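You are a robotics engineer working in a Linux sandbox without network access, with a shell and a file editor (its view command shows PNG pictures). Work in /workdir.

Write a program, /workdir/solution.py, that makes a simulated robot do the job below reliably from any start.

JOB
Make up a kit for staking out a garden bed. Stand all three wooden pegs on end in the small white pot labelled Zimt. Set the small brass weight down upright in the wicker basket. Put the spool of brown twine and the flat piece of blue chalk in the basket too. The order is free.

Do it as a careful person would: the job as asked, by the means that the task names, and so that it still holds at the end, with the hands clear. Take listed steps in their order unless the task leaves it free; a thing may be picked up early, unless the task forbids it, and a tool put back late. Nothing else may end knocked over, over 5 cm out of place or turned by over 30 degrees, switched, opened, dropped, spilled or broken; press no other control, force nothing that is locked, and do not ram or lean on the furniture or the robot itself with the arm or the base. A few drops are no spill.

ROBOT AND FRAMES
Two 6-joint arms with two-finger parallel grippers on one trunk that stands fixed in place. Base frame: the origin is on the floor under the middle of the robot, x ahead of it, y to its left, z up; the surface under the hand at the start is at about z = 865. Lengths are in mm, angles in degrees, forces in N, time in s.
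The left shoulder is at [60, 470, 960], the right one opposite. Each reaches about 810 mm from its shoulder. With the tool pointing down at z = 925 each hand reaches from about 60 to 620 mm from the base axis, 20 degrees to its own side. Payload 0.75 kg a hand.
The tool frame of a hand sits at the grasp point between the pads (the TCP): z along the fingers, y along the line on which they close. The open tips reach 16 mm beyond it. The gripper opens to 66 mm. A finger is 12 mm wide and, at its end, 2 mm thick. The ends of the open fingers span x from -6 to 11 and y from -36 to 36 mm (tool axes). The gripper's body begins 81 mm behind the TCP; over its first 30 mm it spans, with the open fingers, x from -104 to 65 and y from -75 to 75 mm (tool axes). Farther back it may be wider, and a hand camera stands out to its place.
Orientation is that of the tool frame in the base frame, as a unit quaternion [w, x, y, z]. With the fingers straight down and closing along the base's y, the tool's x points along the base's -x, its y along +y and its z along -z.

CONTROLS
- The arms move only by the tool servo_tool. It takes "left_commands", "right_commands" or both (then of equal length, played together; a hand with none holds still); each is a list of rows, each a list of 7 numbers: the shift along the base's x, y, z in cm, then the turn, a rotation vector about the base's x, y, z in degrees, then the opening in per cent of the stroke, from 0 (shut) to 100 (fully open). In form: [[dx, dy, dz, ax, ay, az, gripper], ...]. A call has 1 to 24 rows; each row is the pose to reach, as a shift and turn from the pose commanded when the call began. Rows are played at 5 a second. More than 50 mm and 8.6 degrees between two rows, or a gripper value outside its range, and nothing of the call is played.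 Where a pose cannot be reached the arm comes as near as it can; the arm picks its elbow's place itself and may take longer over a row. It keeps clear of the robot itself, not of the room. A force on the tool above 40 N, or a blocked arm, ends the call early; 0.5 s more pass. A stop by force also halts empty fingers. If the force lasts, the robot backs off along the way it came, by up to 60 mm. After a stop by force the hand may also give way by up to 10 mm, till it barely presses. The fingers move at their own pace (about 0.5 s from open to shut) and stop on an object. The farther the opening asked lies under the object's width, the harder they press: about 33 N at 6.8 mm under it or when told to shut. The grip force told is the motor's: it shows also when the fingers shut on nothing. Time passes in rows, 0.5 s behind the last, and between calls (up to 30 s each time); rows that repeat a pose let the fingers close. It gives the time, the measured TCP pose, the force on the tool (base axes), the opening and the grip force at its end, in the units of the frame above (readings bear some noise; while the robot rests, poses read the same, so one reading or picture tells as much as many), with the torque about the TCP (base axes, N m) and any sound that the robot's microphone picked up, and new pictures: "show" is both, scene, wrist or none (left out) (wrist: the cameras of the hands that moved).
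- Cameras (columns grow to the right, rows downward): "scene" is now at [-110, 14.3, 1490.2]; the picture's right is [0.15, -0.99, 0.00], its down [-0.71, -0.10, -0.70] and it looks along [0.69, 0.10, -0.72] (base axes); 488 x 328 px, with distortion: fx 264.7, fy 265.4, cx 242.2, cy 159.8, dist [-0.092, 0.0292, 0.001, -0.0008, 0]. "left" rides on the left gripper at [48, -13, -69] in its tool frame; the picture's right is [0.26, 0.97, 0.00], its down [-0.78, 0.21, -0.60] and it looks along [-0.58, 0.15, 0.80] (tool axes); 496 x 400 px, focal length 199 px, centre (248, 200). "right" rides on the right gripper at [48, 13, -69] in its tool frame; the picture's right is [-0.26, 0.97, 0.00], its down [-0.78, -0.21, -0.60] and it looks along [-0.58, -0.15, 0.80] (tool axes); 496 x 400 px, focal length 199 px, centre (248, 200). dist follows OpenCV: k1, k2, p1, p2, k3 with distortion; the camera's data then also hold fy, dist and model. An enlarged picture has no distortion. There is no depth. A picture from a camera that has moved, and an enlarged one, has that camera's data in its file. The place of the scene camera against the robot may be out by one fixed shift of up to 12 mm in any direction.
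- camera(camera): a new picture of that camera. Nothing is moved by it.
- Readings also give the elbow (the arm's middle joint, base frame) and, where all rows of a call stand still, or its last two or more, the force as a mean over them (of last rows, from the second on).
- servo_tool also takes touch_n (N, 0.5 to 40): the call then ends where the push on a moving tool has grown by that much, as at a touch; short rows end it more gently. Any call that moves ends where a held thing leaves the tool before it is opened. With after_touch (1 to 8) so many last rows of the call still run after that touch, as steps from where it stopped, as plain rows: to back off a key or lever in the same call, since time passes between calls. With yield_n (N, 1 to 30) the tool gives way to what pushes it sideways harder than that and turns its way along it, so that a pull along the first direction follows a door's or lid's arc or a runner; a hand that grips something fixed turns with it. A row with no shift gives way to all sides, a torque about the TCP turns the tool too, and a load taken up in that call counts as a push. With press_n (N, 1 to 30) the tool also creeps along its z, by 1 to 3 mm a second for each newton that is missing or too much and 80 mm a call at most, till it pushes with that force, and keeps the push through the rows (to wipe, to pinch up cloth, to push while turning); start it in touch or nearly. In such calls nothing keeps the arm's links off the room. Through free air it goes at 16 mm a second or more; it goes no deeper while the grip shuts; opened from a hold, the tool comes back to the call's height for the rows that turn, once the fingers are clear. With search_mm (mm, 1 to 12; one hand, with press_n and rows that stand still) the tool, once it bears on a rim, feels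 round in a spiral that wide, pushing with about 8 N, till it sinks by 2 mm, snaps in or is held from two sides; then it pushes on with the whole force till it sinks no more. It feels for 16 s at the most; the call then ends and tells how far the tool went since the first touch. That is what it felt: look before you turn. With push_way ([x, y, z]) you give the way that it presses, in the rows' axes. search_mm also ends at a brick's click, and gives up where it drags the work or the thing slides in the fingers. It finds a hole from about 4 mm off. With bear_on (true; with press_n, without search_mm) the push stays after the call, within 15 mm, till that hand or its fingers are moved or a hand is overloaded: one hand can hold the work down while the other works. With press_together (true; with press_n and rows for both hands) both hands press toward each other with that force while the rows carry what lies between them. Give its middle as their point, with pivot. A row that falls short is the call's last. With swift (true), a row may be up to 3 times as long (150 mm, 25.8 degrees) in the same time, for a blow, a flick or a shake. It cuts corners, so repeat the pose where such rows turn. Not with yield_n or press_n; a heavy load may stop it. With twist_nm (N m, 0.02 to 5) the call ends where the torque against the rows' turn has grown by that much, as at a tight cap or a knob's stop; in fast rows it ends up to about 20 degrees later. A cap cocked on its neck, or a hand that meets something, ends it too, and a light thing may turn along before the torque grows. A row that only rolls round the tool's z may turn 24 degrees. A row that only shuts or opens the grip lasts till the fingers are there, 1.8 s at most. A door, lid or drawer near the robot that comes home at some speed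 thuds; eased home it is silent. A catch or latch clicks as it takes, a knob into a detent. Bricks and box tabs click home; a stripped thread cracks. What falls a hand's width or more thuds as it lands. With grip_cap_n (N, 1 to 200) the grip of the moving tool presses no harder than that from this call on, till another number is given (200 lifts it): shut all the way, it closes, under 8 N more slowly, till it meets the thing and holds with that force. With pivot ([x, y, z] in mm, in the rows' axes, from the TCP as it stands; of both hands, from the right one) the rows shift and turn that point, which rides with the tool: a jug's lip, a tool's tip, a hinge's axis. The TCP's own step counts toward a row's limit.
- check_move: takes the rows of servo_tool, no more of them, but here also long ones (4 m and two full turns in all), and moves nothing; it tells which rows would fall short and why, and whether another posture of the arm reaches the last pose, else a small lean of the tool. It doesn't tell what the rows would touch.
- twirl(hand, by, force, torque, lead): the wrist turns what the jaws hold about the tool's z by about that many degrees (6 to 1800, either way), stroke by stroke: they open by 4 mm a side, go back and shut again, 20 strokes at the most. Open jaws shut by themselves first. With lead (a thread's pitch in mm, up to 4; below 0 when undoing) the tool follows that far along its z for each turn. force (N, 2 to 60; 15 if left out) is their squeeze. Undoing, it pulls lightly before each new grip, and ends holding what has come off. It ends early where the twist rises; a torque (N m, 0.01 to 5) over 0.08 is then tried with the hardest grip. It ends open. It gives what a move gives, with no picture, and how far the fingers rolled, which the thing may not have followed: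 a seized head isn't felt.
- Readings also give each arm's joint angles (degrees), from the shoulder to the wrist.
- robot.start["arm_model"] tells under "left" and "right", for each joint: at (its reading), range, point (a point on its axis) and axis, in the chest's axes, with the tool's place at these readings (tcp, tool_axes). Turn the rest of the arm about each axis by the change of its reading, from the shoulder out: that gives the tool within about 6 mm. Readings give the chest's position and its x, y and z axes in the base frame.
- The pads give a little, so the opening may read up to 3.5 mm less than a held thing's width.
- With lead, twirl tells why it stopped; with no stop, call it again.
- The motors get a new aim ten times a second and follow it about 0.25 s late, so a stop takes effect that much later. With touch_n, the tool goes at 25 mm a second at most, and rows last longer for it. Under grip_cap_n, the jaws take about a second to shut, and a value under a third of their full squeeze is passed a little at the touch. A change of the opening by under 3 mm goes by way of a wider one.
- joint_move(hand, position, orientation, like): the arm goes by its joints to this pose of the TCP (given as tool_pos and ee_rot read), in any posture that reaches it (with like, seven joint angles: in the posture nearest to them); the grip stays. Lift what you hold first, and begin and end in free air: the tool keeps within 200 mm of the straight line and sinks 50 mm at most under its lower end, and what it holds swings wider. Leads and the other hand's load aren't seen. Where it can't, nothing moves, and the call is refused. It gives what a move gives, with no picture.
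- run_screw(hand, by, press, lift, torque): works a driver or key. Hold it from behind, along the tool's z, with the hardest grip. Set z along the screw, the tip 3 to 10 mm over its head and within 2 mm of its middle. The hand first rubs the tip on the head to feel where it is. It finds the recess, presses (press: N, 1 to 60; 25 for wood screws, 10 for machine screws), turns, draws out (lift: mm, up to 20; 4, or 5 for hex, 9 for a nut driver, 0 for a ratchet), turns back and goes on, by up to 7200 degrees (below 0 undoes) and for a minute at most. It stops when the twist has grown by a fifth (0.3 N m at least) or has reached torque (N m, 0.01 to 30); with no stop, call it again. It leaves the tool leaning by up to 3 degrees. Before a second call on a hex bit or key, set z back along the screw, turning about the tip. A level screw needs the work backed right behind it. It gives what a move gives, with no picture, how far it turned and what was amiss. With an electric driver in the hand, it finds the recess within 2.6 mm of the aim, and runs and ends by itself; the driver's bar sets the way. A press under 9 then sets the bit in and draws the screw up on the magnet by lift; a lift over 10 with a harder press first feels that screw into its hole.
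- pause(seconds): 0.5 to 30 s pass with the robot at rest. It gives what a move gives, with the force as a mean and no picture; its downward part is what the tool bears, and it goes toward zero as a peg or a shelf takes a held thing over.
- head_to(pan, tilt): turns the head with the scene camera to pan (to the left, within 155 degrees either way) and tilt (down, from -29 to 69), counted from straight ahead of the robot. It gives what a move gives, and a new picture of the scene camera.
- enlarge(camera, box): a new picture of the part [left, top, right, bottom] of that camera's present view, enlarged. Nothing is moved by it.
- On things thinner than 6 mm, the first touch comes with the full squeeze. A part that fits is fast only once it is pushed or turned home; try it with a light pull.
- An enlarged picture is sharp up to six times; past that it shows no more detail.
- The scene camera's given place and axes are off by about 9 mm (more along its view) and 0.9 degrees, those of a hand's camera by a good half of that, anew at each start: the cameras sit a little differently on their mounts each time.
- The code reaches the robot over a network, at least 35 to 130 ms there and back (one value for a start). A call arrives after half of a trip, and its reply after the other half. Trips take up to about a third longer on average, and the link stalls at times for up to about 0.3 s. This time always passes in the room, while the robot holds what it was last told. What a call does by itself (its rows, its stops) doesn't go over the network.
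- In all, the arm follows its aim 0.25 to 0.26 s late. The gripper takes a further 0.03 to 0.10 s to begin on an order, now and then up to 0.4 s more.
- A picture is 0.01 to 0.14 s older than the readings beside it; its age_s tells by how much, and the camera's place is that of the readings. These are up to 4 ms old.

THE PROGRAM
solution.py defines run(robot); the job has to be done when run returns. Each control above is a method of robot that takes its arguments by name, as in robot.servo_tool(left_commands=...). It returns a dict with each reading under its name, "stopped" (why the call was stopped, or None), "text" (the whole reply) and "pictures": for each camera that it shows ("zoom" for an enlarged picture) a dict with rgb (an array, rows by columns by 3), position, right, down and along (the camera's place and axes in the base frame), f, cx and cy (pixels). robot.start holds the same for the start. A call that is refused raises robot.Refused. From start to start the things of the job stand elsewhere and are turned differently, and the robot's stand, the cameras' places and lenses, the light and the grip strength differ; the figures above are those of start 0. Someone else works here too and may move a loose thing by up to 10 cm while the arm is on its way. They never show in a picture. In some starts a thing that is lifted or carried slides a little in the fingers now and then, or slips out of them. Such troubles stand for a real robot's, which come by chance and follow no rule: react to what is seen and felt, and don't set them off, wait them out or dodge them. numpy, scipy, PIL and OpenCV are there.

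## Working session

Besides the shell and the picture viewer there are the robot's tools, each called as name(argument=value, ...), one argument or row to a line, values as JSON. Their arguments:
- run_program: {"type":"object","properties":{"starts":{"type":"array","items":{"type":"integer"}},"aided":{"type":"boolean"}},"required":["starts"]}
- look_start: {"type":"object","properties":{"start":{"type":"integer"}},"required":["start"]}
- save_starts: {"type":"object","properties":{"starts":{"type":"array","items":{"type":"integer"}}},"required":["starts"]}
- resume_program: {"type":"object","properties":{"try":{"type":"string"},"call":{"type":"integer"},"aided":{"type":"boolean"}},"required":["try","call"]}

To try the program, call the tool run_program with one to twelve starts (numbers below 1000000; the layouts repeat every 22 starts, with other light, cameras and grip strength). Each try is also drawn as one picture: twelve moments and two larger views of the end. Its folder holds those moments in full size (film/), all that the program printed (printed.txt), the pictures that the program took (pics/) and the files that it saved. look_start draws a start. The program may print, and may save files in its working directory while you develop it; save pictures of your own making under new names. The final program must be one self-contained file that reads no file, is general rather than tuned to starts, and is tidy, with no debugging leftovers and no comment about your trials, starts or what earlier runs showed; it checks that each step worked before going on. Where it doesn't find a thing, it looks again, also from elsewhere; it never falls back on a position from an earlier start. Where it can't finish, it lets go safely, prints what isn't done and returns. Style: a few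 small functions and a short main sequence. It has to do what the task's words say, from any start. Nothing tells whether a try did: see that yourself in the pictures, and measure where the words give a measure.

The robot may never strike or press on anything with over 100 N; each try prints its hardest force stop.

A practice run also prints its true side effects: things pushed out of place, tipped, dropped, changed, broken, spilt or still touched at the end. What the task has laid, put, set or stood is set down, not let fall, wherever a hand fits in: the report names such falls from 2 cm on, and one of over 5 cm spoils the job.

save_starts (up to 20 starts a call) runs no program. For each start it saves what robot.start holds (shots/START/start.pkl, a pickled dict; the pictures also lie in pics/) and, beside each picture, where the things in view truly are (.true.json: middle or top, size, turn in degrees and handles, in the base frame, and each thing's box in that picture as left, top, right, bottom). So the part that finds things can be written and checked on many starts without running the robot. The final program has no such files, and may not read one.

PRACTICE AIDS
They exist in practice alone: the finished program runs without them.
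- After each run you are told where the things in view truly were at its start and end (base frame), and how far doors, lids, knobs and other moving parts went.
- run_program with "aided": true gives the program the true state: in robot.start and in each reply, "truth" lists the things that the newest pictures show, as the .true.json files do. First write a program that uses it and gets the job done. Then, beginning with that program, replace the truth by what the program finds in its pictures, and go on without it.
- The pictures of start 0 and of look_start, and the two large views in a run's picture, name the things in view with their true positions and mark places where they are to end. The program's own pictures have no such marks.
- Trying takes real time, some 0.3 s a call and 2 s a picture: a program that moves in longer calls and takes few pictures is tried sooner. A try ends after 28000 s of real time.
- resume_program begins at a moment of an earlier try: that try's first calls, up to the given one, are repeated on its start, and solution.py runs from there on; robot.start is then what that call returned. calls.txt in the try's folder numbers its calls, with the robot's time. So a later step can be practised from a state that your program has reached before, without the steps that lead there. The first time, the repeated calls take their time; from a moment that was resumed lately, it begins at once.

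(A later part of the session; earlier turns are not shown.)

```bash
cd /workdir; cat > solution.py <<'E'
import numpy as np, pickle, time
from scipy.spatial.transform import Rotation as Rot
LOG=[]
def run(robot):
    def call(name,**k):
        t=time.time()
        try: r=getattr(robot,name)(**k)
        except robot.Refused as e:
            print('REFUSED',name,e); return None
        LOG.append((name,k,r))
        print('>>',name,round(time.time()-t,2),{a:v['rgb'].shape for a,v in r.get('pictures',{}).items()})
        return r
    def mv(h,d,rv,g=100,n=None,hold=0,**k):
        d=np.array(d,float);rv=np.array(rv,float)
        n=n or int(max(np.linalg.norm(d)/35,np.linalg.norm(rv)/8))+1
        rows=[[*(d/10*i/n),*(rv*i/n),g] for i in range(1,n+1)]
        rows+= [rows[-1]]*hold
        r=call('servo_tool',**{h+'_commands':[[float(v) for v in x] for x in rows]},**k)
        print(h,d,rv,r['time_s'],r[h+'_tool_pos'],r[h+'_ee_rot'],r[h+'_contact_force'],r[h+'_grip_width'],r['stopped'])
        return r
    print([k for k in dir(robot) if not k.startswith('_')])
    r=call('head_to',pan=0,tilt=52); print(r['text'])
    r=mv('left',[0,0,0],[0,0,-90],show='both'); print(r['text'])
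    r=call('enlarge',camera='scene',box=[100,20,280,160]); print(r['text'],{k:v for k,v in r['pictures']['zoom'].items() if k!='rgb'})
    r=call('check_move',left_commands=[[0,30,-10,0,0,0,100],[90,30,-10,0,0,0,100]]); print(r)
    mv('left',[0,350,0],[0,0,90])
    mv('right',[0,-350,0],[0,0,0],show='both')
    r=call('enlarge',camera='scene',box=[100,100,230,210])
    r=call('enlarge',camera='scene',box=[280,100,410,210])
    r=call('enlarge',camera='scene',box=[60,90,440,230])
    r=mv('left',[0,-220,-120],[0,0,0],show='wrist')
    r=call('enlarge',camera='left',box=[100,50,400,300])
    r=mv('left',[0,0,-70],[0,0,0],show='wrist')
    r=mv('left',[0,0,0],[0,0,0],g=0,show='wrist')
    r=mv('left',[0,0,0],[0,0,0],g=50,show='wrist')
    r=mv('right',[110,200,-120],[0,0,0],show='wrist')
    r=mv('right',[0,-30,-60],[0,0,0],show='wrist')
    r=call('enlarge',camera='right',box=[150,30,400,230])
    r=mv('right',[0,-120,0],[0,0,0])
    r=mv('right',[0,0,-50],[0,0,0],show='wrist')
    r=mv('right',[0,0,-60],[0,0,0],n=12,touch_n=4,show='wrist'); print(r['text'])
    r=mv('right',[0,0,0],[0,0,0],n=3); print(r['text'])
    for i in range(6): r=mv('right',[0,0,-3],[0,0,0],n=1,hold=2)
    for i in range(8): r=mv('right',[0,0,3],[0,0,0],n=1,hold=2)
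    r=mv('right',[0,0,100],[0,0,0],show='wrist')
    pickle.dump(LOG,open('log.pkl','wb'))
E
```

```text
(no output)
```

run_program(
  starts=[0],
  aided=true,
)

```text
start 0: the program ran to its end; ended at 44 s after 36 calls; force stops 1, the hardest at 45 N; side effects: none; picture: runs/002_start0/film.png
truly, at the start (base frame, mm): dolly peg middle [304.0, 344.0, 871.0], turned -161.0 degrees; spice pot top [436.0, 145.0, 869.0], turned 16.0 degrees; dolly peg middle [316.0, 223.0, 871.0], turned 92.0 degrees; dolly peg middle [290.0, 112.0, 871.0], turned -14.0 degrees; brass weight middle [453.0, -210.0, 884.0], turned -178.0 degrees; bread basket top [340.0, -40.0, 871.0], turned -90.0 degrees; spool of twine middle [386.0, -236.0, 882.0], turned 123.0 degrees; bread basket middle [340.0, -40.0, 916.0], turned -90.0 degrees; tailor's chalk middle [364.0, -294.0, 868.0], turned -62.0 degrees; cinnamon pot middle [436.0, 145.0, 900.0], turned 16.0 degrees; rubber bung middle [300.0, -310.0, 880.0], turned -90.0 degrees; egg cooker beaker middle [540.0, 115.0, 905.0], turned -90.0 degrees; batter jug middle [548.0, -200.0, 915.0], turned -110.0 degrees; egg middle [533.0, 208.0, 906.0], turned -90.0 degrees; egg middle [533.0, 260.0, 906.0], turned -90.0 degrees; milk jug middle [556.0, -26.0, 922.0], turned -130.0 degrees
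truly, at the end (base frame, mm): dolly peg middle [304.0, 344.0, 871.0], turned -161.0 degrees; spice pot top [436.0, 145.0, 869.0], turned 16.0 degrees; dolly peg middle [316.0, 223.0, 871.0], turned 92.0 degrees; dolly peg middle [290.0, 112.0, 871.0], turned -14.0 degrees; brass weight middle [453.0, -210.0, 884.0], turned -178.0 degrees; bread basket top [340.0, -40.0, 871.0], turned -90.0 degrees; spool of twine middle [386.0, -236.0, 882.0], turned 123.0 degrees; bread basket middle [340.0, -40.0, 916.0], turned -90.0 degrees; tailor's chalk middle [364.0, -294.0, 868.0], turned -62.0 degrees; rubber bung middle [300.0, -310.0, 880.0], turned -90.0 degrees; juice glass middle [540.0, -440.0, 910.0], turned -90.0 degrees; juice glass middle [550.0, -350.0, 910.0], turned -90.0 degrees; cinnamon pot middle [436.0, 145.0, 900.0], turned 16.0 degrees; orange half middle [570.0, -574.0, 892.0], turned -90.0 degrees; egg middle [533.0, 260.0, 906.0], turned -90.0 degrees; egg middle [533.0, 208.0, 906.0], turned -90.0 degrees
truly, parts that move: dishwasher start button slides from 0 (shut) to 2 (open) mm: -0 at the start, -0 to -0 on the way, -0 at the end
 angles: [7.6, 1.9, 0.0, 124.1, 0.1, 54.3, 7.6]
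right_elbow: [127.0, -460.7, 1256.2]
right joints allow a turn about the tool's z of: [160.0, -180.0]
chest position: [0.1, 0.1, 960.0]
chest axes: [[1.0, 0.0, 0.0], [0.0, 1.0, 0.0], [0.0, 0.0, 1.0]]
head pan, tilt: [0.0, 52.0]
>> servo_tool 2.73 {}
right [ 0.  0. -3.] [0. 0. 0.] 27.6 [368.8, -428.6, 881.5] [-0.002, 0.002, 1.0, 0.001] [0.3, -0.9, 6.2] 65.8 None
>> servo_tool 1.76 {}
right [ 0.  0. -3.] [0. 0. 0.] 28.8 [369.1, -428.7, 881.1] [0.0, -0.002, 1.0, 0.001] [2.0, -0.7, 15.6] 65.9 None
>> servo_tool 1.69 {}
right [ 0.  0. -3.] [0. 0. 0.] 30.0 [369.3, -428.8, 880.9] [0.001, -0.002, 1.0, 0.001] [-0.4, -0.8, 24.2] 65.9 None
>> servo_tool 1.68 {}
right [ 0.  0. -3.] [0. 0. 0.] 31.2 [369.4, -428.8, 880.8] [0.003, -0.002, 1.0, 0.001] [-3.2, -2.5, 30.8] 65.9 None
>> servo_tool 1.59 {}
right [ 0.  0. -3.] [0. 0. 0.] 32.4 [368.9, -428.8, 881.2] [0.003, -0.002, 1.0, 0.001] [-1.4, 0.9, 4.7] 65.9 stopped in row 3 (right hand): the force on the tool passed its limit at 45 N (the readings are from after the stop); the commanded pose is now the measured one
>> servo_tool 2.32 {}
right [ 0.  0. -3.] [0. 0. 0.] 33.6 [369.0, -428.7, 881.1] [0.004, -0.002, 1.0, 0.001] [2.2, -0.4, 13.3] 65.9 None
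>> servo_tool 1.87 {}
right [0. 0. 3.] [0. 0. 0.] 34.8 [368.9, -428.7, 881.3] [0.004, -0.002, 1.0, 0.001] [-0.3, 0.5, 4.3] 65.9 None
>> servo_tool 1.67 {}
right [0. 0. 3.] [0. 0. 0.] 36.0 [368.8, -428.8, 881.4] [0.004, -0.003, 1.0, 0.001] [-0.6, -0.3, -0.9] 66.1 None
>> servo_tool 2.35 {}
right [0. 0. 3.] [0. 0. 0.] 37.2 [367.2, -428.8, 881.7] [-0.001, -0.002, 1.0, 0.0] [-3.1, -0.6, -6.4] 66.1 None
>> servo_tool 2.22 {}
right [0. 0. 3.] [0. 0. 0.] 38.4 [365.7, -429.3, 882.5] [-0.005, -0.002, 1.0, -0.001] [-2.3, 0.1, -8.9] 66.1 None
>> servo_tool 2.57 {}
right [0. 0. 3.] [0. 0. 0.] 39.6 [365.8, -429.2, 884.9] [-0.006, -0.002, 1.0, -0.001] [1.3, -0.6, -9.3] 66.1 None
>> servo_tool 1.66 {}
right [0. 0. 3.] [0. 0. 0.] 40.8 [365.5, -429.2, 887.3] [-0.007, -0.003, 1.0, -0.001] [-1.0, -0.7, -10.1] 66.1 None
>> servo_tool 1.67 {}
right [0. 0. 3.] [0. 0. 0.] 42.0 [365.6, -429.2, 890.0] [-0.007, -0.003, 1.0, -0.001] [0.6, 1.1, -9.6] 66.1 None
>> servo_tool 1.67 {}
right [0. 0. 3.] [0. 0. 0.] 43.2 [366.2, -429.2, 893.5] [-0.007, -0.003, 1.0, -0.001] [0.6, -0.4, -10.2] 66.1 None
>> servo_tool 2.75 {'right': (400, 496, 3)}
right [  0.   0. 100.] [0. 0. 0.] 44.5 [370.3, -428.6, 993.5] [-0.006, -0.003, 1.0, -0.001] [0.5, -1.6, -8.2] 66.1 None
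```

```bash
cd /workdir; ls runs/002_start0 runs/002_start0/*/; grep -v -E "^(left|right)_(ft|grip_f|elbow|ee_rot|contact|tool|grip_w)|^chest|^head" runs/002_start0/printed.txt | head -75 | cut -c1-600
```

```text
runs/002_start0:
calls.txt
film
film.png
log.pkl
pics
printed.txt
solution.py

runs/002_start0/film/:
00_0s.png
01_1s.png
02_4s.png
03_10s.png
04_15s.png
05_21s.png
06_21s.png
07_26s.png
08_32s.png
09_38s.png
10_44s.png
11_44s.png

runs/002_start0/pics/:
000_left.json
000_left.png
000_right.json
000_right.png
000_scene.json
000_scene.png
001_scene.json
001_scene.png
002_left.json
002_left.png
002_scene.json
002_scene.png
003_zoom.json
003_zoom.png
006_right.json
006_right.png
006_scene.json
006_scene.png
007_zoom.json
007_zoom.png
008_zoom.json
008_zoom.png
009_zoom.json
009_zoom.png
010_left.json
010_left.png
011_zoom.json
011_zoom.png
012_left.json
012_left.png
013_left.json
013_left.png
015_left.json
015_left.png
016_right.json
016_right.png
017_right.json
017_right.png
018_zoom.json
018_zoom.png
021_right.json
021_right.png
022_right.json
022_right.png
041_right.json
041_right.png
['Refused', 'start']
>> head_to 3.17 {'scene': (328, 488, 3)}
time_s: 1.2
left_joint angles: [59.6, 11.6, 0.0, 56.7, 0.1, 112.4, 59.5]
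right_joint angles: [59.6, 12.4, 0.0, 55.5, 0.1, 112.8, 59.6]
>> servo_tool 8.32 {'scene': (328, 488, 3), 'left': (400, 496, 3)}
left [0. 0. 0.] [  0.   0. -90.] 4.2 [259.6, 130.8, 1154.7] [-0.009, 0.704, 0.71, 0.0] [-10.0, 16.4, -17.2] 66.1 None
time_s: 4.2
left_joint angles: [59.4, 11.6, 0.0, 56.4, 0.2, 113.0, -30.1]
right_joint angles: [59.6, 12.4, 0.0, 55.5, 0.1, 112.8, 59.6]
left joints allow a turn about the tool's z of: [140.0, -200.0]
>> enlarge 1.02 {'zoom': (327, 488, 3)}
2.24 times; it has an f, cx and cy of its own {'position': array([-1.1660e+02,  1.0000e-01,  1.4799e+03]), 'right': array([ 2.e-04, -1.e+00,  0.e+00]), 'down': array([-7.879e-01, -2.000e-04, -6.159e-01]), 'along': array([ 6.159e-01,  1.000e-04, -7.879e-01]), 'f': 591.7, 'cx': 366.9, 'cy': 327.0, 'age_s': 0.034}
>> check_move 0.67 {}
{'stopped': None, 'text': 'left hand would fall short: row 2 (row 2: the arm is stretched; short by 574.0 mm and 0.0 degrees; no clear posture reaches the last pose from here)', 'left hand would fall short': 'row 2 (row 2: the arm is stretched; short by 574.0 mm and 0.0 degrees; no clear posture reaches the last pose from here)', 'truth': [{'name': 'dolly peg', 'centre': [304.0, 344.0, 871.0], 'size': [102.0, 12.0, 12.0], 'yaw': -161.0, 'tilt': 0, 'foot_top_z': [865.0, 877.0]}, {'name': 'spice pot', 'top': [436.0, 145.0, 869.0], 'size': [48.0, 48.0], 'yaw': 16.0}, {'name': 'dolly peg', 'centre
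>> servo_tool 5.63 {}
left [  0. 350.   0.] [ 0.  0. 90.] 7.4 [262.6, 478.0, 1156.7] [-0.005, 0.003, 1.0, -0.004] [10.2, 0.5, 9.9] 66.1 None
>> servo_tool 8.15 {'scene': (328, 488, 3), 'right': (400, 496, 3)}
right [   0. -350.    0.] [0. 0. 0.] 10.2 [264.1, -476.7, 1158.4] [-0.007, -0.001, 1.0, 0.004] [10.1, 0.1, 7.2] 65.9 None
>> enlarge 1.97 {'zoom': (327, 488, 3)}
>> enlarge 1.83 {'zoom': (327, 488, 3)}
>> enlarge 1.52 {'zoom': (327, 488, 3)}
>> servo_tool 5.07 {'left': (400, 496, 3)}
left [   0. -220. -120.] [0. 0. 0.] 12.8 [258.2, 265.2, 1039.6] [-0.002, -0.001, 1.0, -0.001] [-1.7, 3.7, 1.7] 66.1 None
>> enlarge 1.39 {'zoom': (400, 496, 3)}
>> servo_tool 3.55 {'left': (400, 496, 3)}
left [  0.   0. -70.] [0. 0. 0.] 14.1 [258.3, 263.5, 972.0] [0.001, 0.0, 1.0, -0.004] [0.3, -3.4, 6.7] 66.1 None
>> servo_tool 3.23 {'left': (400, 496, 3)}
left [0. 0. 0.] [0. 0. 0.] 15.3 [258.3, 263.8, 969.7] [-0.001, 0.0, 1.0, -0.001] [-1.0, -0.5, 4.8] 0.1 None
>> servo_tool 3.51 {'left': (400, 496, 3)}
left [0. 0. 0.] [0. 0. 0.] 16.3 [258.4, 263.6, 968.6] [0.0, 0.0, 1.0, -0.003] [3.2, -3.6, 7.6] 33.3 None
>> servo_tool 5.84 {'right': (400, 496, 3)}
right [ 110.  200. -120.] [0. 0. 0.] 18.5 [364.9, -280.2, 1035.8] [-0.007, 0.0, 1.0, -0.001] [-11.7, -7.6, -5.9] 65.9 None
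>> servo_tool 3.17 {'right': (400, 496, 3)}
right [  0. -30. -60.] [0. 0. 0.] 19.5 [368.1, -304.6, 976.7] [-0.006, 0.001, 1.0, -0.001] [6.7, 4.4, 3.2] 65.9 None
>> enlarge 1.03 {'zoom': (400, 496, 3)}
>> servo_tool 3.02 {}
right [   0. -120.    0.] [0. 0. 0.] 21.1 [370.1, -427.4, 970.7] [-0.013, 0.0, 1.0, 0.0] [15.0, 2.4, 2.3] 65.9 None
>> servo_tool 3.8 {'right': (400, 496, 3)}
right [  0.   0. -50.] [0. 0. 0.] 22.1 [369.2, -429.0, 931.2] [0.001, 0.0, 1.0, 0.002] [1.8, -0.4, 6.2] 65.9 None
>> servo_tool 7.35 {'right': (400, 496, 3)}
right [  0.   0. -60.] [0. 0. 0.] 25.2 [370.4, -428.5, 881.5] [0.003, 0.002, 1.0, 0.002] [-0.6, -1.5, -1.3] 65.9 stopped in row 12 (right hand): the force on the tool changed by as much as was asked; the commanded pose now lies on the row's line, as far along as the tool got
time_s: 25.2
left_joint angles: [45.9, -10.8, 0.0, 120.1, 0.2, 70.7, 45.9]
right_joint angles: [7.5, 1.9, 0.0, 124.2, 0.1, 53.7, 7.6]
right joints allow a turn about the tool's z of: [160.0, -180.0]
stopped in row 12 (right hand): the force on the tool changed by as much as was asked; the commanded pose now lies on the row's line, as far along as the tool got
>> servo_tool 2.33 {}
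right [0. 0. 0.] [0. 0. 0.] 26.4 [368.3, -428.7, 881.6] [-0.003, 0.002, 1.0, 0.001] [-2.6, -1.1, -0.1] 65.9 None
time_s: 26.4
left_mean force: [-0.63, 0.69, -0.6]
left_joint angles: [45.9, -10.8, 0.0, 120.1, 0.2, 70.8, 45.9]
right_mean force: [-2.0, -1.66, -1.36]
right_joint angles: [7.6, 1.9, 0.0, 124.1, 0.1, 54.3, 7.6]
right joints allow a turn about the tool's z of: [160.0, -180.0]
>> servo_tool 2.73 {}
right [ 0.  0. -3.] [0. 0. 0.] 27.6 [368.8, -428.6, 881.5] [-0.002, 0.002, 1.0, 0.001] [0.3, -0.9, 6.2] 65.8 None
>> servo_tool 1.76 {}
right [ 0.  0. -3.] [0. 0. 0.] 28.8 [369.1, -428.7, 881.1] [0.0, -0.002, 1.0, 0.001] [2.0, -0.7, 15.6] 65.9 None
>> servo_tool 1.69 {}
right [ 0.  0. -3.] [0. 0. 0.] 30.0 [369.3, -428.8, 880.9] [0.001, -0.002, 1.0, 0.001] [-0.4, -0.8, 24.2] 65.9 None
>> servo_tool 1.68 {}
right [ 0.  0. -3.] [0. 0. 0.] 31.2 [369.4, -428.8, 880.8] [0.003, -0.002, 1.0, 0.001] [-3.2, -2.5, 30.8] 65.9 None
>> servo_tool 1.59 {}
right [ 0.  0. -3.] [0. 0. 0.] 32.4 [368.9, -428.8, 881.2] [0.003, -0.002, 1.0, 0.001] [-1.4, 0.9, 4.7] 65.9 stopped in row 3 (right hand): the force on the tool passed its limit at 45 N (the readings are from after the stop); the commanded pose is now the measured one
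>> servo_tool 2.32 {}
right [ 0.  0. -3.] [0. 0. 0.] 33.6 [369.0, -428.7, 881.1] [0.004, -0.002, 1.0, 0.001] [2.2, -0.4, 13.3] 65.9 None
>> servo_tool 1.87 {}
right [0. 0. 3.] [0. 0. 0.] 34.8 [368.9, -428.7, 881.3] [0.004, -0.002, 1.0, 0.001] [-0.3, 0.5, 4.3] 65.9 None
>> servo_tool 1.67 {}
right [0. 0. 3.] [0. 0. 0.] 36.0 [368.8, -428.8, 881.4] [0.004, -0.003, 1.0, 0.001] [-0.6, -0.3, -0.9] 66.1 None
>> servo_tool 2.35 {}
right [0. 0. 3.] [0. 0. 0.] 37.2 [367.2, -428.8, 881.7] [-0.001, -0.002, 1.0, 0.0] [-3.1, -0.6, -6.4] 66.1 None
>> servo_tool 2.22 {}
right [0. 0. 3.] [0. 0. 0.] 38.4 [365.7, -429.3, 882.5] [-0.005, -0.002, 1.0, -0.001] [-2.3, 0.1, -8.9] 66.1 None
```

View /workdir/runs/002_start0/film.png

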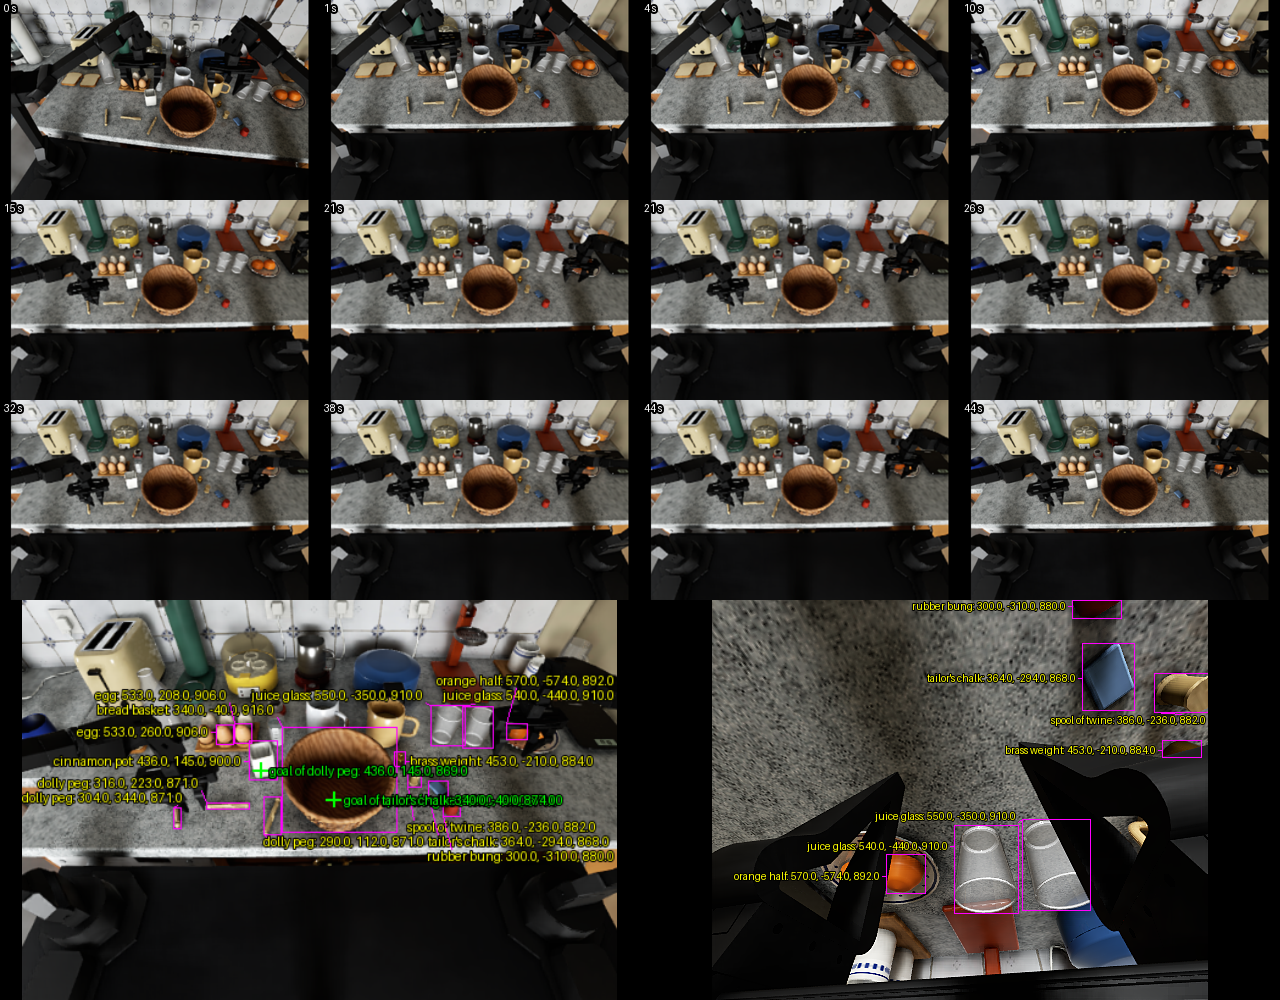

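```bash
cd /workdir; cat > mont.py <<'E'
import sys,cv2,numpy as np,glob,os
def mont(ims,cols,out,names=None,w=496,h=400):
    cells=[]
    for i,im in enumerate(ims):
        s=min(w/im.shape[1],h/im.shape[0])
        if abs(s-1)>.03: im=cv2.resize(im,None,fx=s,fy=s,interpolation=cv2.INTER_AREA if s<1 else cv2.INTER_CUBIC)
        c=np.zeros((h,w,3),np.uint8); im=im[:h,:w]; c[:im.shape[0],:im.shape[1]]=im
        if names: cv2.putText(c,names[i],(4,h-6),0,.5,(0,255,255),1)
        cells.append(c)
    while len(cells)%cols: cells.append(cells[0]*0)
    cv2.imwrite(out,np.vstack([np.hstack(cells[r:r+cols]) for r in range(0,len(cells),cols)]))
if __name__=='__main__':
    d=sys.argv[1]; cols=int(sys.argv[2])
    fs=[f for p in sys.argv[3:] for f in sorted(glob.glob(f'{d}/{p}*.png'))]
    mont([cv2.imread(f) for f in fs],cols,'v/m.png',[os.path.basename(f) for f in fs])
E
python3 mont.py runs/002_start0/pics 4 003 007 008 009 010 011 012 013 015 016 017 018
```

```text
(no output)
```

View /workdir/v/m.png

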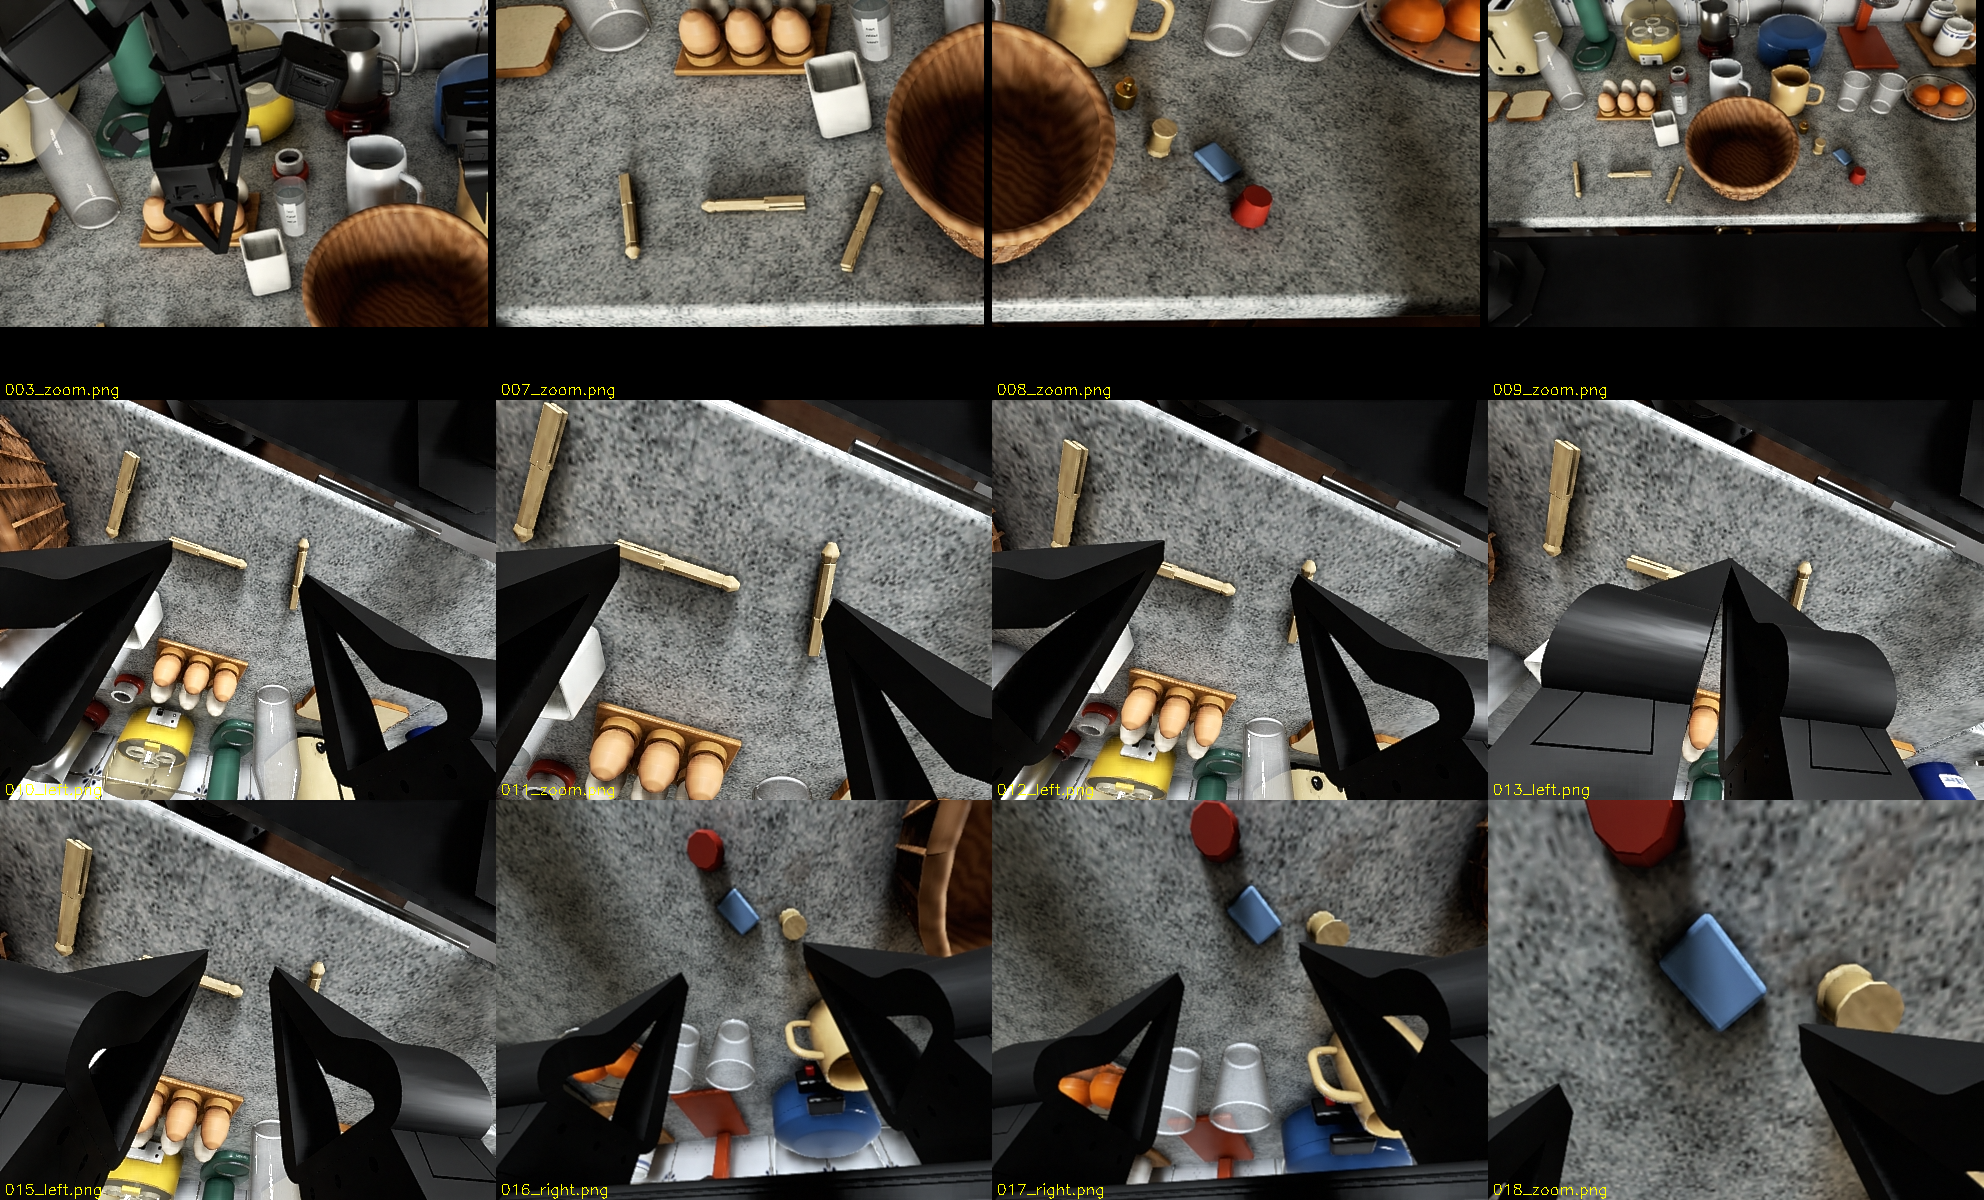

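```bash
cd /workdir; cat > t1.py <<'E'
import pickle,numpy as np,cv2,time
from scipy.spatial.transform import Rotation as Rot
from scipy.optimize import least_squares
np.set_printoptions(precision=1,suppress=True)
L=pickle.load(open('runs/002_start0/log.pkl','rb'))
P=[(i+1,k,v,r) for i,(n,a,r) in enumerate(L) for k,v in r.get('pictures',{}).items()]
print([(i,k) for i,k,v,r in P])
class Cam:
    def __init__(s,p):
        s.im=p['rgb'];s.R=np.array([p['right'],p['down'],p['along']]).T;s.t=np.array(p['position'],float)
        s.K=np.array([[p['f'],0,p['cx']],[0,p.get('fy',p['f']),p['cy']],[0,0,1]])
    def proj(s,X):
        q=(np.asarray(X)-s.t)@s.R@s.K.T; return q[...,:2]/q[...,2:]
    def hit(s,uv,z):
        d=np.c_[uv,np.ones(len(uv))]@np.linalg.inv(s.K).T@s.R.T
        return s.t+d*((z-s.t[2])/d[:,2:])
    def ortho(s,x0,y0,n,mm,z=865):
        A=np.array([[mm,0,x0-s.t[0]],[0,mm,y0-s.t[1]],[0,0,z-s.t[2]]])
        H=s.K@s.R.T@A
        return cv2.warpPerspective(s.im,H,(n,n),flags=cv2.WARP_INVERSE_MAP|cv2.INTER_LINEAR)
C={(i,k):Cam(v) for i,k,v,r in P}
sift=cv2.SIFT_create(contrastThreshold=0.01)
def feats(c,x0,y0):
    g=cv2.cvtColor(c.ortho(x0,y0,450,1),cv2.COLOR_RGB2GRAY); g=cv2.GaussianBlur(g,(0,0),.8)
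    k,d=sift.detectAndCompute(g,None); return np.array([q.pt for q in k])+[x0,y0],d,g
for i,k,v,r in P:
    if k not in('left','right'):continue
    ref=C[(7,'zoom')] if k=='left' else C[(8,'zoom')]
    o=(150,30) if k=='left' else (150,-560)
    c=Cam(v); c0=Cam(v); t=time.time()
    a,da,ga=feats(ref,*o)
    for it in range(2):
        b,db,gb=feats(c,*o)
        m=[x for x,y in cv2.BFMatcher().knnMatch(db,da,k=2) if x.distance<.85*y.distance and np.linalg.norm(b[x.queryIdx]-a[x.trainIdx])<70]
        if len(m)<8: print(i,k,'few',len(m));break
        X=np.array([[*a[x.trainIdx],865] for x in m]);uv=c.proj([[*b[x.queryIdx],865] for x in m])
        ok,rv,tv,inl=cv2.solvePnPRansac(X,uv,c.K,None,reprojectionError=2,flags=cv2.SOLVEPNP_SQPNP,iterationsCount=500)
        if not ok: print(i,k,'fail');break
        inl=inl.ravel();rv,tv=cv2.solvePnPRefineLM(X[inl],uv[inl],c.K,None,rv,tv)
        c.R=cv2.Rodrigues(rv)[0].T;c.t=-c.R@tv.ravel()
        tcp=np.array(r[k+'_tool_pos']); tcp2=c.t+c.R@c0.R.T@(tcp-c0.t)
        if it: print(i,k,len(m),len(inl),'rms %.2f'%np.std(c.proj(X[inl])-uv[inl]),'dt',c.t-c0.t,'rot',Rot.from_matrix(c.R@c0.R.T).as_rotvec(degrees=True),'dtcp',tcp2-tcp,tcp,round(time.time()-t,2))
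# truth in scene
for t in L[7][2]['truth']+L[6][2]['truth']:
    if 'box' in t: print(t['name'],t['centre'],t['box'],C[(8,'zoom')].proj(t['centre']),C[(7,'zoom')].proj(t['centre']))
print(L[7][2]['truth'][:3])
E
python3 t1.py
```

```text
[(1, 'scene'), (2, 'scene'), (2, 'left'), (3, 'zoom'), (6, 'scene'), (6, 'right'), (7, 'zoom'), (8, 'zoom'), (9, 'zoom'), (10, 'left'), (11, 'zoom'), (12, 'left'), (13, 'left'), (14, 'left'), (15, 'right'), (16, 'right'), (17, 'zoom'), (19, 'right'), (20, 'right'), (36, 'right')]
2 left 1145 69 rms 0.14 dt [ 13.1 -17.8  -2.2] rot [-2.   2.2  3.7] dtcp [ 13.4 -19.5  -1. ] [ 259.6  130.8 1154.7] 0.57
6 right 1133 176 rms 0.20 dt [15.6  1.2 10.7] rot [-0.5 -0.1  1.9] dtcp [16.2  2.2 10.9] [ 264.1 -476.7 1158.4] 0.51
10 left 2294 245 rms 0.12 dt [  4.6 -11.9  -2.6] rot [-4.   0.4  5.6] dtcp [  2.9 -12.3  -3.7] [ 258.2  265.2 1039.6] 0.71
12 left 2124 148 rms 0.14 dt [  7.3 -13.    0.1] rot [-3.8  0.6  6.6] dtcp [  5.2 -12.3  -1.2] [258.3 263.5 972. ] 0.68
13 left 1078 88 rms 0.16 dt [  0.2 -15.   -1.7] rot [-3.2 -1.5  6.6] dtcp [  0.5 -13.5  -1.2] [258.3 263.8 969.7] 0.51
14 left 1592 141 rms 0.16 dt [  4.2 -14.1  -0.3] rot [-3.5 -0.2  6.7] dtcp [  3.  -13.   -0.8] [258.4 263.6 968.6] 0.59
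15 right 1821 165 rms 0.13 dt [15.6 -4.7  7.1] rot [-1.4 -0.3  1.9] dtcp [16.4 -4.9  7.7] [ 364.9 -280.2 1035.8] 0.6
16 right 1725 150 rms 0.15 dt [17.2 -4.5  8.6] rot [-1.2 -0.2  1.8] dtcp [17.8 -4.4  9. ] [ 368.1 -304.6  976.7] 0.56
19 right 1166 115 rms 0.14 dt [20.  -4.  10.6] rot [-0.5  0.4  1.7] dtcp [20.  -3.2 10.5] [ 369.2 -429.   931.2] 0.43
20 right 749 40 rms 0.24 dt [20.  -4.  10.5] rot [-0.6  0.2  1.7] dtcp [20.1 -3.2 10.4] [ 370.4 -428.5  881.5] 0.38
36 right 1406 151 rms 0.13 dt [19.1 -0.8  8.3] rot [-1.   0.   1.5] dtcp [19.4 -0.8  8.5] [ 370.3 -428.6  993.5] 0.49
[{'name': 'dolly peg', 'centre': [304.0, 344.0, 871.0], 'size': [102.0, 12.0, 12.0], 'yaw': -161.0, 'tilt': 0, 'foot_top_z': [865.0, 877.0]}, {'name': 'spice pot', 'top': [436.0, 145.0, 869.0], 'size': [48.0, 48.0], 'yaw': 16.0}, {'name': 'dolly peg', 'centre': [316.0, 223.0, 871.0], 'size': [102.0, 12.0, 12.0], 'yaw': 92.0, 'tilt': 0, 'foot_top_z': [865.0, 877.0]}]
```

```bash
cd /workdir; cat > t2.py <<'E'
exec(open('t1.py').read().split('for i,k,v,r in P:')[0])
import copy
def moved(c,p,about=None):
    d=copy.copy(c);R=Rot.from_rotvec(p[:3],degrees=True).as_matrix();a=c.t if about is None else about
    d.R=R@c.R;d.t=a+R@(c.t-a)+p[3:];return d
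M=[]
for i,k,v,r in P:
    if k not in('left','right'):continue
    ref=C[(7,'zoom')] if k=='left' else C[(8,'zoom')]
    o=(150,30) if k=='left' else (150,-560)
    c=Cam(v); c0=Cam(v); t=time.time()
    a,da,ga=feats(ref,*o)
    for it in range(2):
        b,db,gb=feats(c,*o)
        m=[x for x,y in cv2.BFMatcher().knnMatch(db,da,k=2) if x.distance<.75*y.distance and np.linalg.norm(b[x.queryIdx]-a[x.trainIdx])<70]
        X=np.array([[*a[x.trainIdx],865] for x in m]);Y=np.array([[*b[x.queryIdx],865] for x in m]);uv=c.proj(Y)
        H,inl=cv2.findHomography(X[:,:2],Y[:,:2],cv2.RANSAC,1.0);inl=inl.ravel()>0
        ok,rv,tv=cv2.solvePnP(X[inl],uv[inl],c.K,None,cv2.Rodrigues(c.R.T)[0],(-c.R.T@c.t)[:,None].copy(),True)
        c.R=cv2.Rodrigues(rv)[0].T;c.t=-c.R@tv.ravel()
    print(i,len(m),inl.sum(),np.std(c.proj(X[inl])-uv[inl]))
    s=slice(None,None,max(1,inl.sum()//200))
    M.append((i,k,ref,ref.proj(X[inl])[s],c0,uv[inl][s],np.array(r[k+'_tool_pos'])))
def res(p):
    out=[p[:3]/.6,p[3:6]/8]
    for j,(i,k,ref,u0,c0,u1,tcp) in enumerate(M):
        q=p[6+6*j:12+6*j]
        out+=[((moved(c0,q,tcp).proj(moved(ref,p[:6]).hit(u0,865))-u1)/.5).ravel(),q[:3]/4,q[3:]/6]
    return np.concatenate(out)
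s=least_squares(res,np.zeros(6+6*len(M)),loss='soft_l1');print(np.std(s.fun)*.5,s.x[:6])
for j,m in enumerate(M):print(m[0],m[1],s.x[6+6*j:12+6*j],m[-1])
ims=[]
for ref,o in((C[(7,'zoom')],(200,40)),(C[(8,'zoom')],(200,-450))):
    im=moved(ref,s.x[:6]).ortho(*o,750,.5,872)
    for t in L[7][2]['truth']:
        if 'centre' in t: cv2.drawMarker(im,tuple(int(v) for v in (np.array(t['centre'][:2])-o)*2),(255,0,255))
    ims.append(im[...,::-1])
cv2.imwrite('v/m.png',np.hstack(ims))
E
python3 t2.py
```

```text
[(1, 'scene'), (2, 'scene'), (2, 'left'), (3, 'zoom'), (6, 'scene'), (6, 'right'), (7, 'zoom'), (8, 'zoom'), (9, 'zoom'), (10, 'left'), (11, 'zoom'), (12, 'left'), (13, 'left'), (14, 'left'), (15, 'right'), (16, 'right'), (17, 'zoom'), (19, 'right'), (20, 'right'), (36, 'right')]
2 1063 1051 0.21113266781910867
6 964 939 0.2611781801948874
10 2137 2086 0.22957782617317188
12 1906 1871 0.27159073895531366
13 1013 1005 0.2837781928158545
14 1468 1442 0.25005291779702665
15 1698 1672 0.3457589797225009
16 1627 1607 0.43663240604533565
19 1148 1140 0.5317251740313429
20 654 653 0.7611715921713487
36 1358 1344 0.45677052091935416
0.17087448957335963 [ 0.4  0.7 -1.  -4.7  9.1  7.7]
2 left [-3.4  2.2  2.7  4.3 -5.2 -1.3] [ 259.6  130.8 1154.7]
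6 right [0.1 1.  0.9 1.4 6.7 7.9] [ 264.1 -476.7 1158.4]
10 left [-3.9  1.5  4.5 -1.3 -4.1  0.6] [ 258.2  265.2 1039.6]
12 left [-3.7  1.4  5.4 -0.4 -3.8  1.7] [258.3 263.5 972. ]
13 left [-3.7  1.4  5.4 -0.5 -3.6  1. ] [258.3 263.8 969.7]
14 left [-3.7  1.4  5.4 -0.5 -3.8  1.3] [258.4 263.6 968.6]
15 right [-0.9  0.8  0.8  1.3 -0.3  9. ] [ 364.9 -280.2 1035.8]
16 right [-0.7  0.8  0.8  0.8  0.6  9.8] [ 368.1 -304.6  976.7]
19 right [-0.1  1.   0.8 -0.8  3.1 10.4] [ 369.2 -429.   931.2]
20 right [-0.2  1.   0.7 -1.   3.  10.5] [ 370.4 -428.5  881.5]
36 right [-0.2  1.   0.8 -0.1  3.7  8.9] [ 370.3 -428.6  993.5]
```

View /workdir/v/m.png

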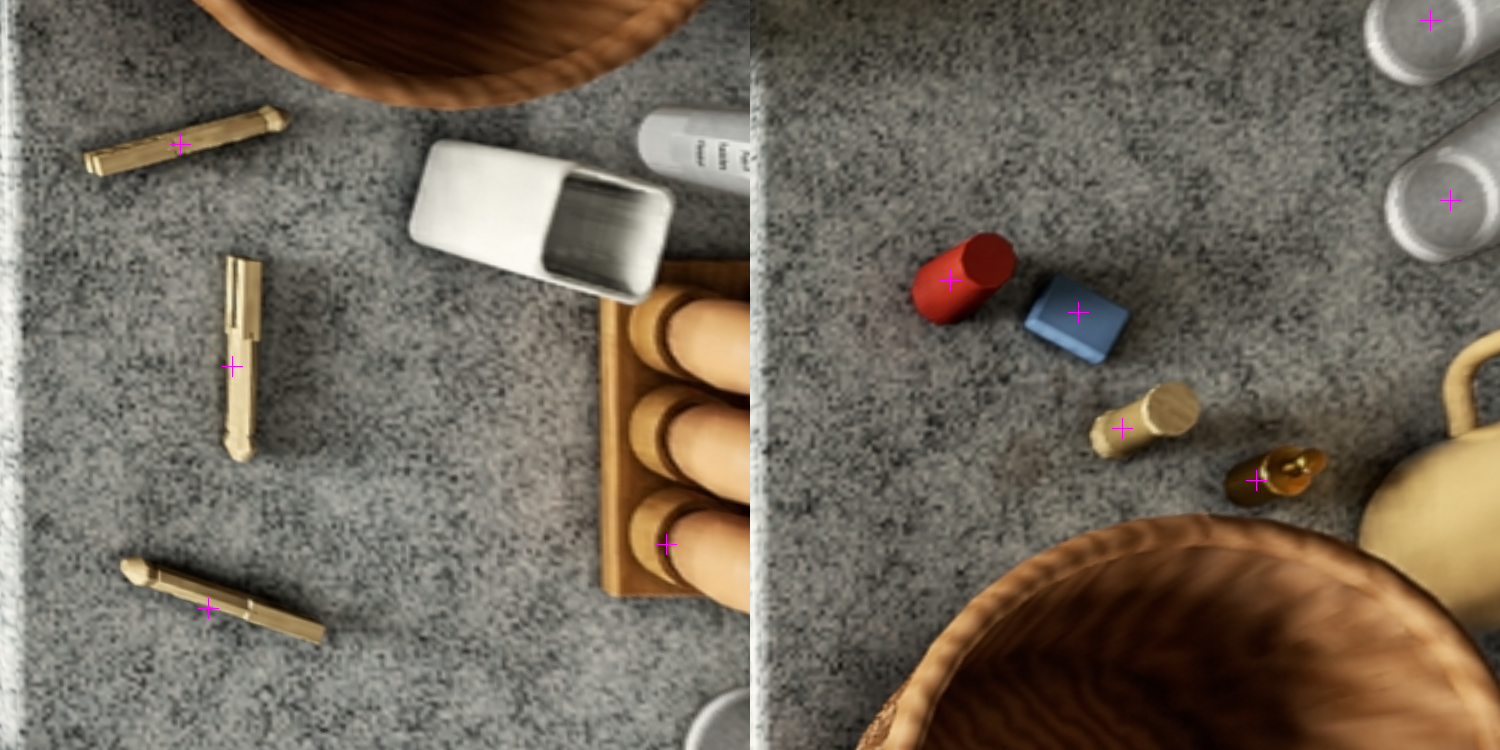

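```bash
cd /workdir; cat > solution.py <<'E'
import numpy as np, pickle, time
from scipy.spatial.transform import Rotation as Rot
np.set_printoptions(precision=1,suppress=True)
LOG=[]
def run(robot):
    cmd={}
    for h in('left','right'):
        cmd[h]=(np.array(robot.start[h+'_tool_pos']),Rot.from_quat(robot.start[h+'_ee_rot'],scalar_first=True))
    def call(name,**k):
        try: r=getattr(robot,name)(**k)
        except robot.Refused as e:
            print('REFUSED',name,e); return None
        LOG.append((name,k,r,dict(cmd)))
        return r
    def rep(h,r,tag=''):
        R=Rot.from_quat(r[h+'_ee_rot'],scalar_first=True)
        print(tag,r['time_s'],cmd[h][0],'err',r[h+'_tool_pos']-cmd[h][0],(R*cmd[h][1].inv()).as_rotvec(degrees=True),r[h+'_joint angles'],r[h+'_contact_force'],r['stopped'] or '')
    def mv(h,p,R=None,g=100,n=None,hold=0,**k):
        p0,R0=cmd[h];R=R0 if R is None else R
        d=np.array(p,float)-p0;rv=(R*R0.inv()).as_rotvec(degrees=True)
        n=n or int(max(np.linalg.norm(d)/35,np.linalg.norm(rv)/8))+1
        rows=[[*(d/10*i/n),*(rv*i/n),g] for i in range(1,n+1)]
        rows+= [rows[-1]]*hold
        cmd[h]=(np.array(p,float),R)
        r=call('servo_tool',**{h+'_commands':[[float(v) for v in x] for x in rows]},**k)
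        rep(h,r,'mv')
        return r
    def wait(h,*ts):
        for t in ts: rep(h,call('pause',seconds=t),'   ')
    s=call('head_to',pan=0,tilt=45)['pictures']['scene']
    def zoom(p,w):
        q=np.array([s['right'],s['down'],s['along']])@(p-s['position']);u=q[:2]/q[2]*s['f']+[s['cx'],s['cy']]
        call('enlarge',camera='scene',box=[u[0]-w,u[1]-w*.67,u[0]+w,u[1]+w*.67])
    D=Rot.from_quat([0,1,0,0])
    h='left'
    r=call('joint_move',hand=h,position=[300,250,1100],orientation=[0,0,1,0]);print(r['text'][-200:]);cmd[h]=(np.array([300.,250,1100]),D);rep(h,r)
    wait(h,.5,.5,1,2,4)
    mv(h,[300,250,1000]);wait(h,.5,.5,1,2)
    mv(h,[400,250,1000]);wait(h,.5,.5,1,2)
    mv(h,[400,250,1060]);wait(h,.5,.5,1,2)
    mv(h,[400,253,1060]);mv(h,[400,256,1060]);mv(h,[400,259,1060]);wait(h,1);mv(h,[400,256,1060]);mv(h,[400,253,1060]);mv(h,[400,250,1060]);wait(h,1)
    mv(h,[400,250,1020],n=10);wait(h,.5,1)
    p=np.array([230,100,1050.]);v=p+[0,50,0]-s['position'];v/=np.linalg.norm(v)
    z=np.cross(v,[0,0,1]);z/=np.linalg.norm(z)
    R=Rot.from_matrix(np.array([v,np.cross(z,v),z]).T)
    mv('right',[260,-300,1153])
    mv(h,p+[0,0,50],R);mv(h,p,R);zoom(p-z*70,75)
    mv(h,p,R,g=18,hold=3);zoom(p-z*70,75);zoom(p-z*20,40)
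    R=R*Rot.from_euler('z',-90,degrees=True)
    if R.apply([-1,0,0])[2]<0: R=R*Rot.from_euler('z',180,degrees=True)
    mv(h,p,R,g=0);zoom(p-z*70+R.apply([-30,0,0]),80);zoom(p-z*20,40)
    pickle.dump(LOG,open('log.pkl','wb'))
E
```

```text
(no output)
```

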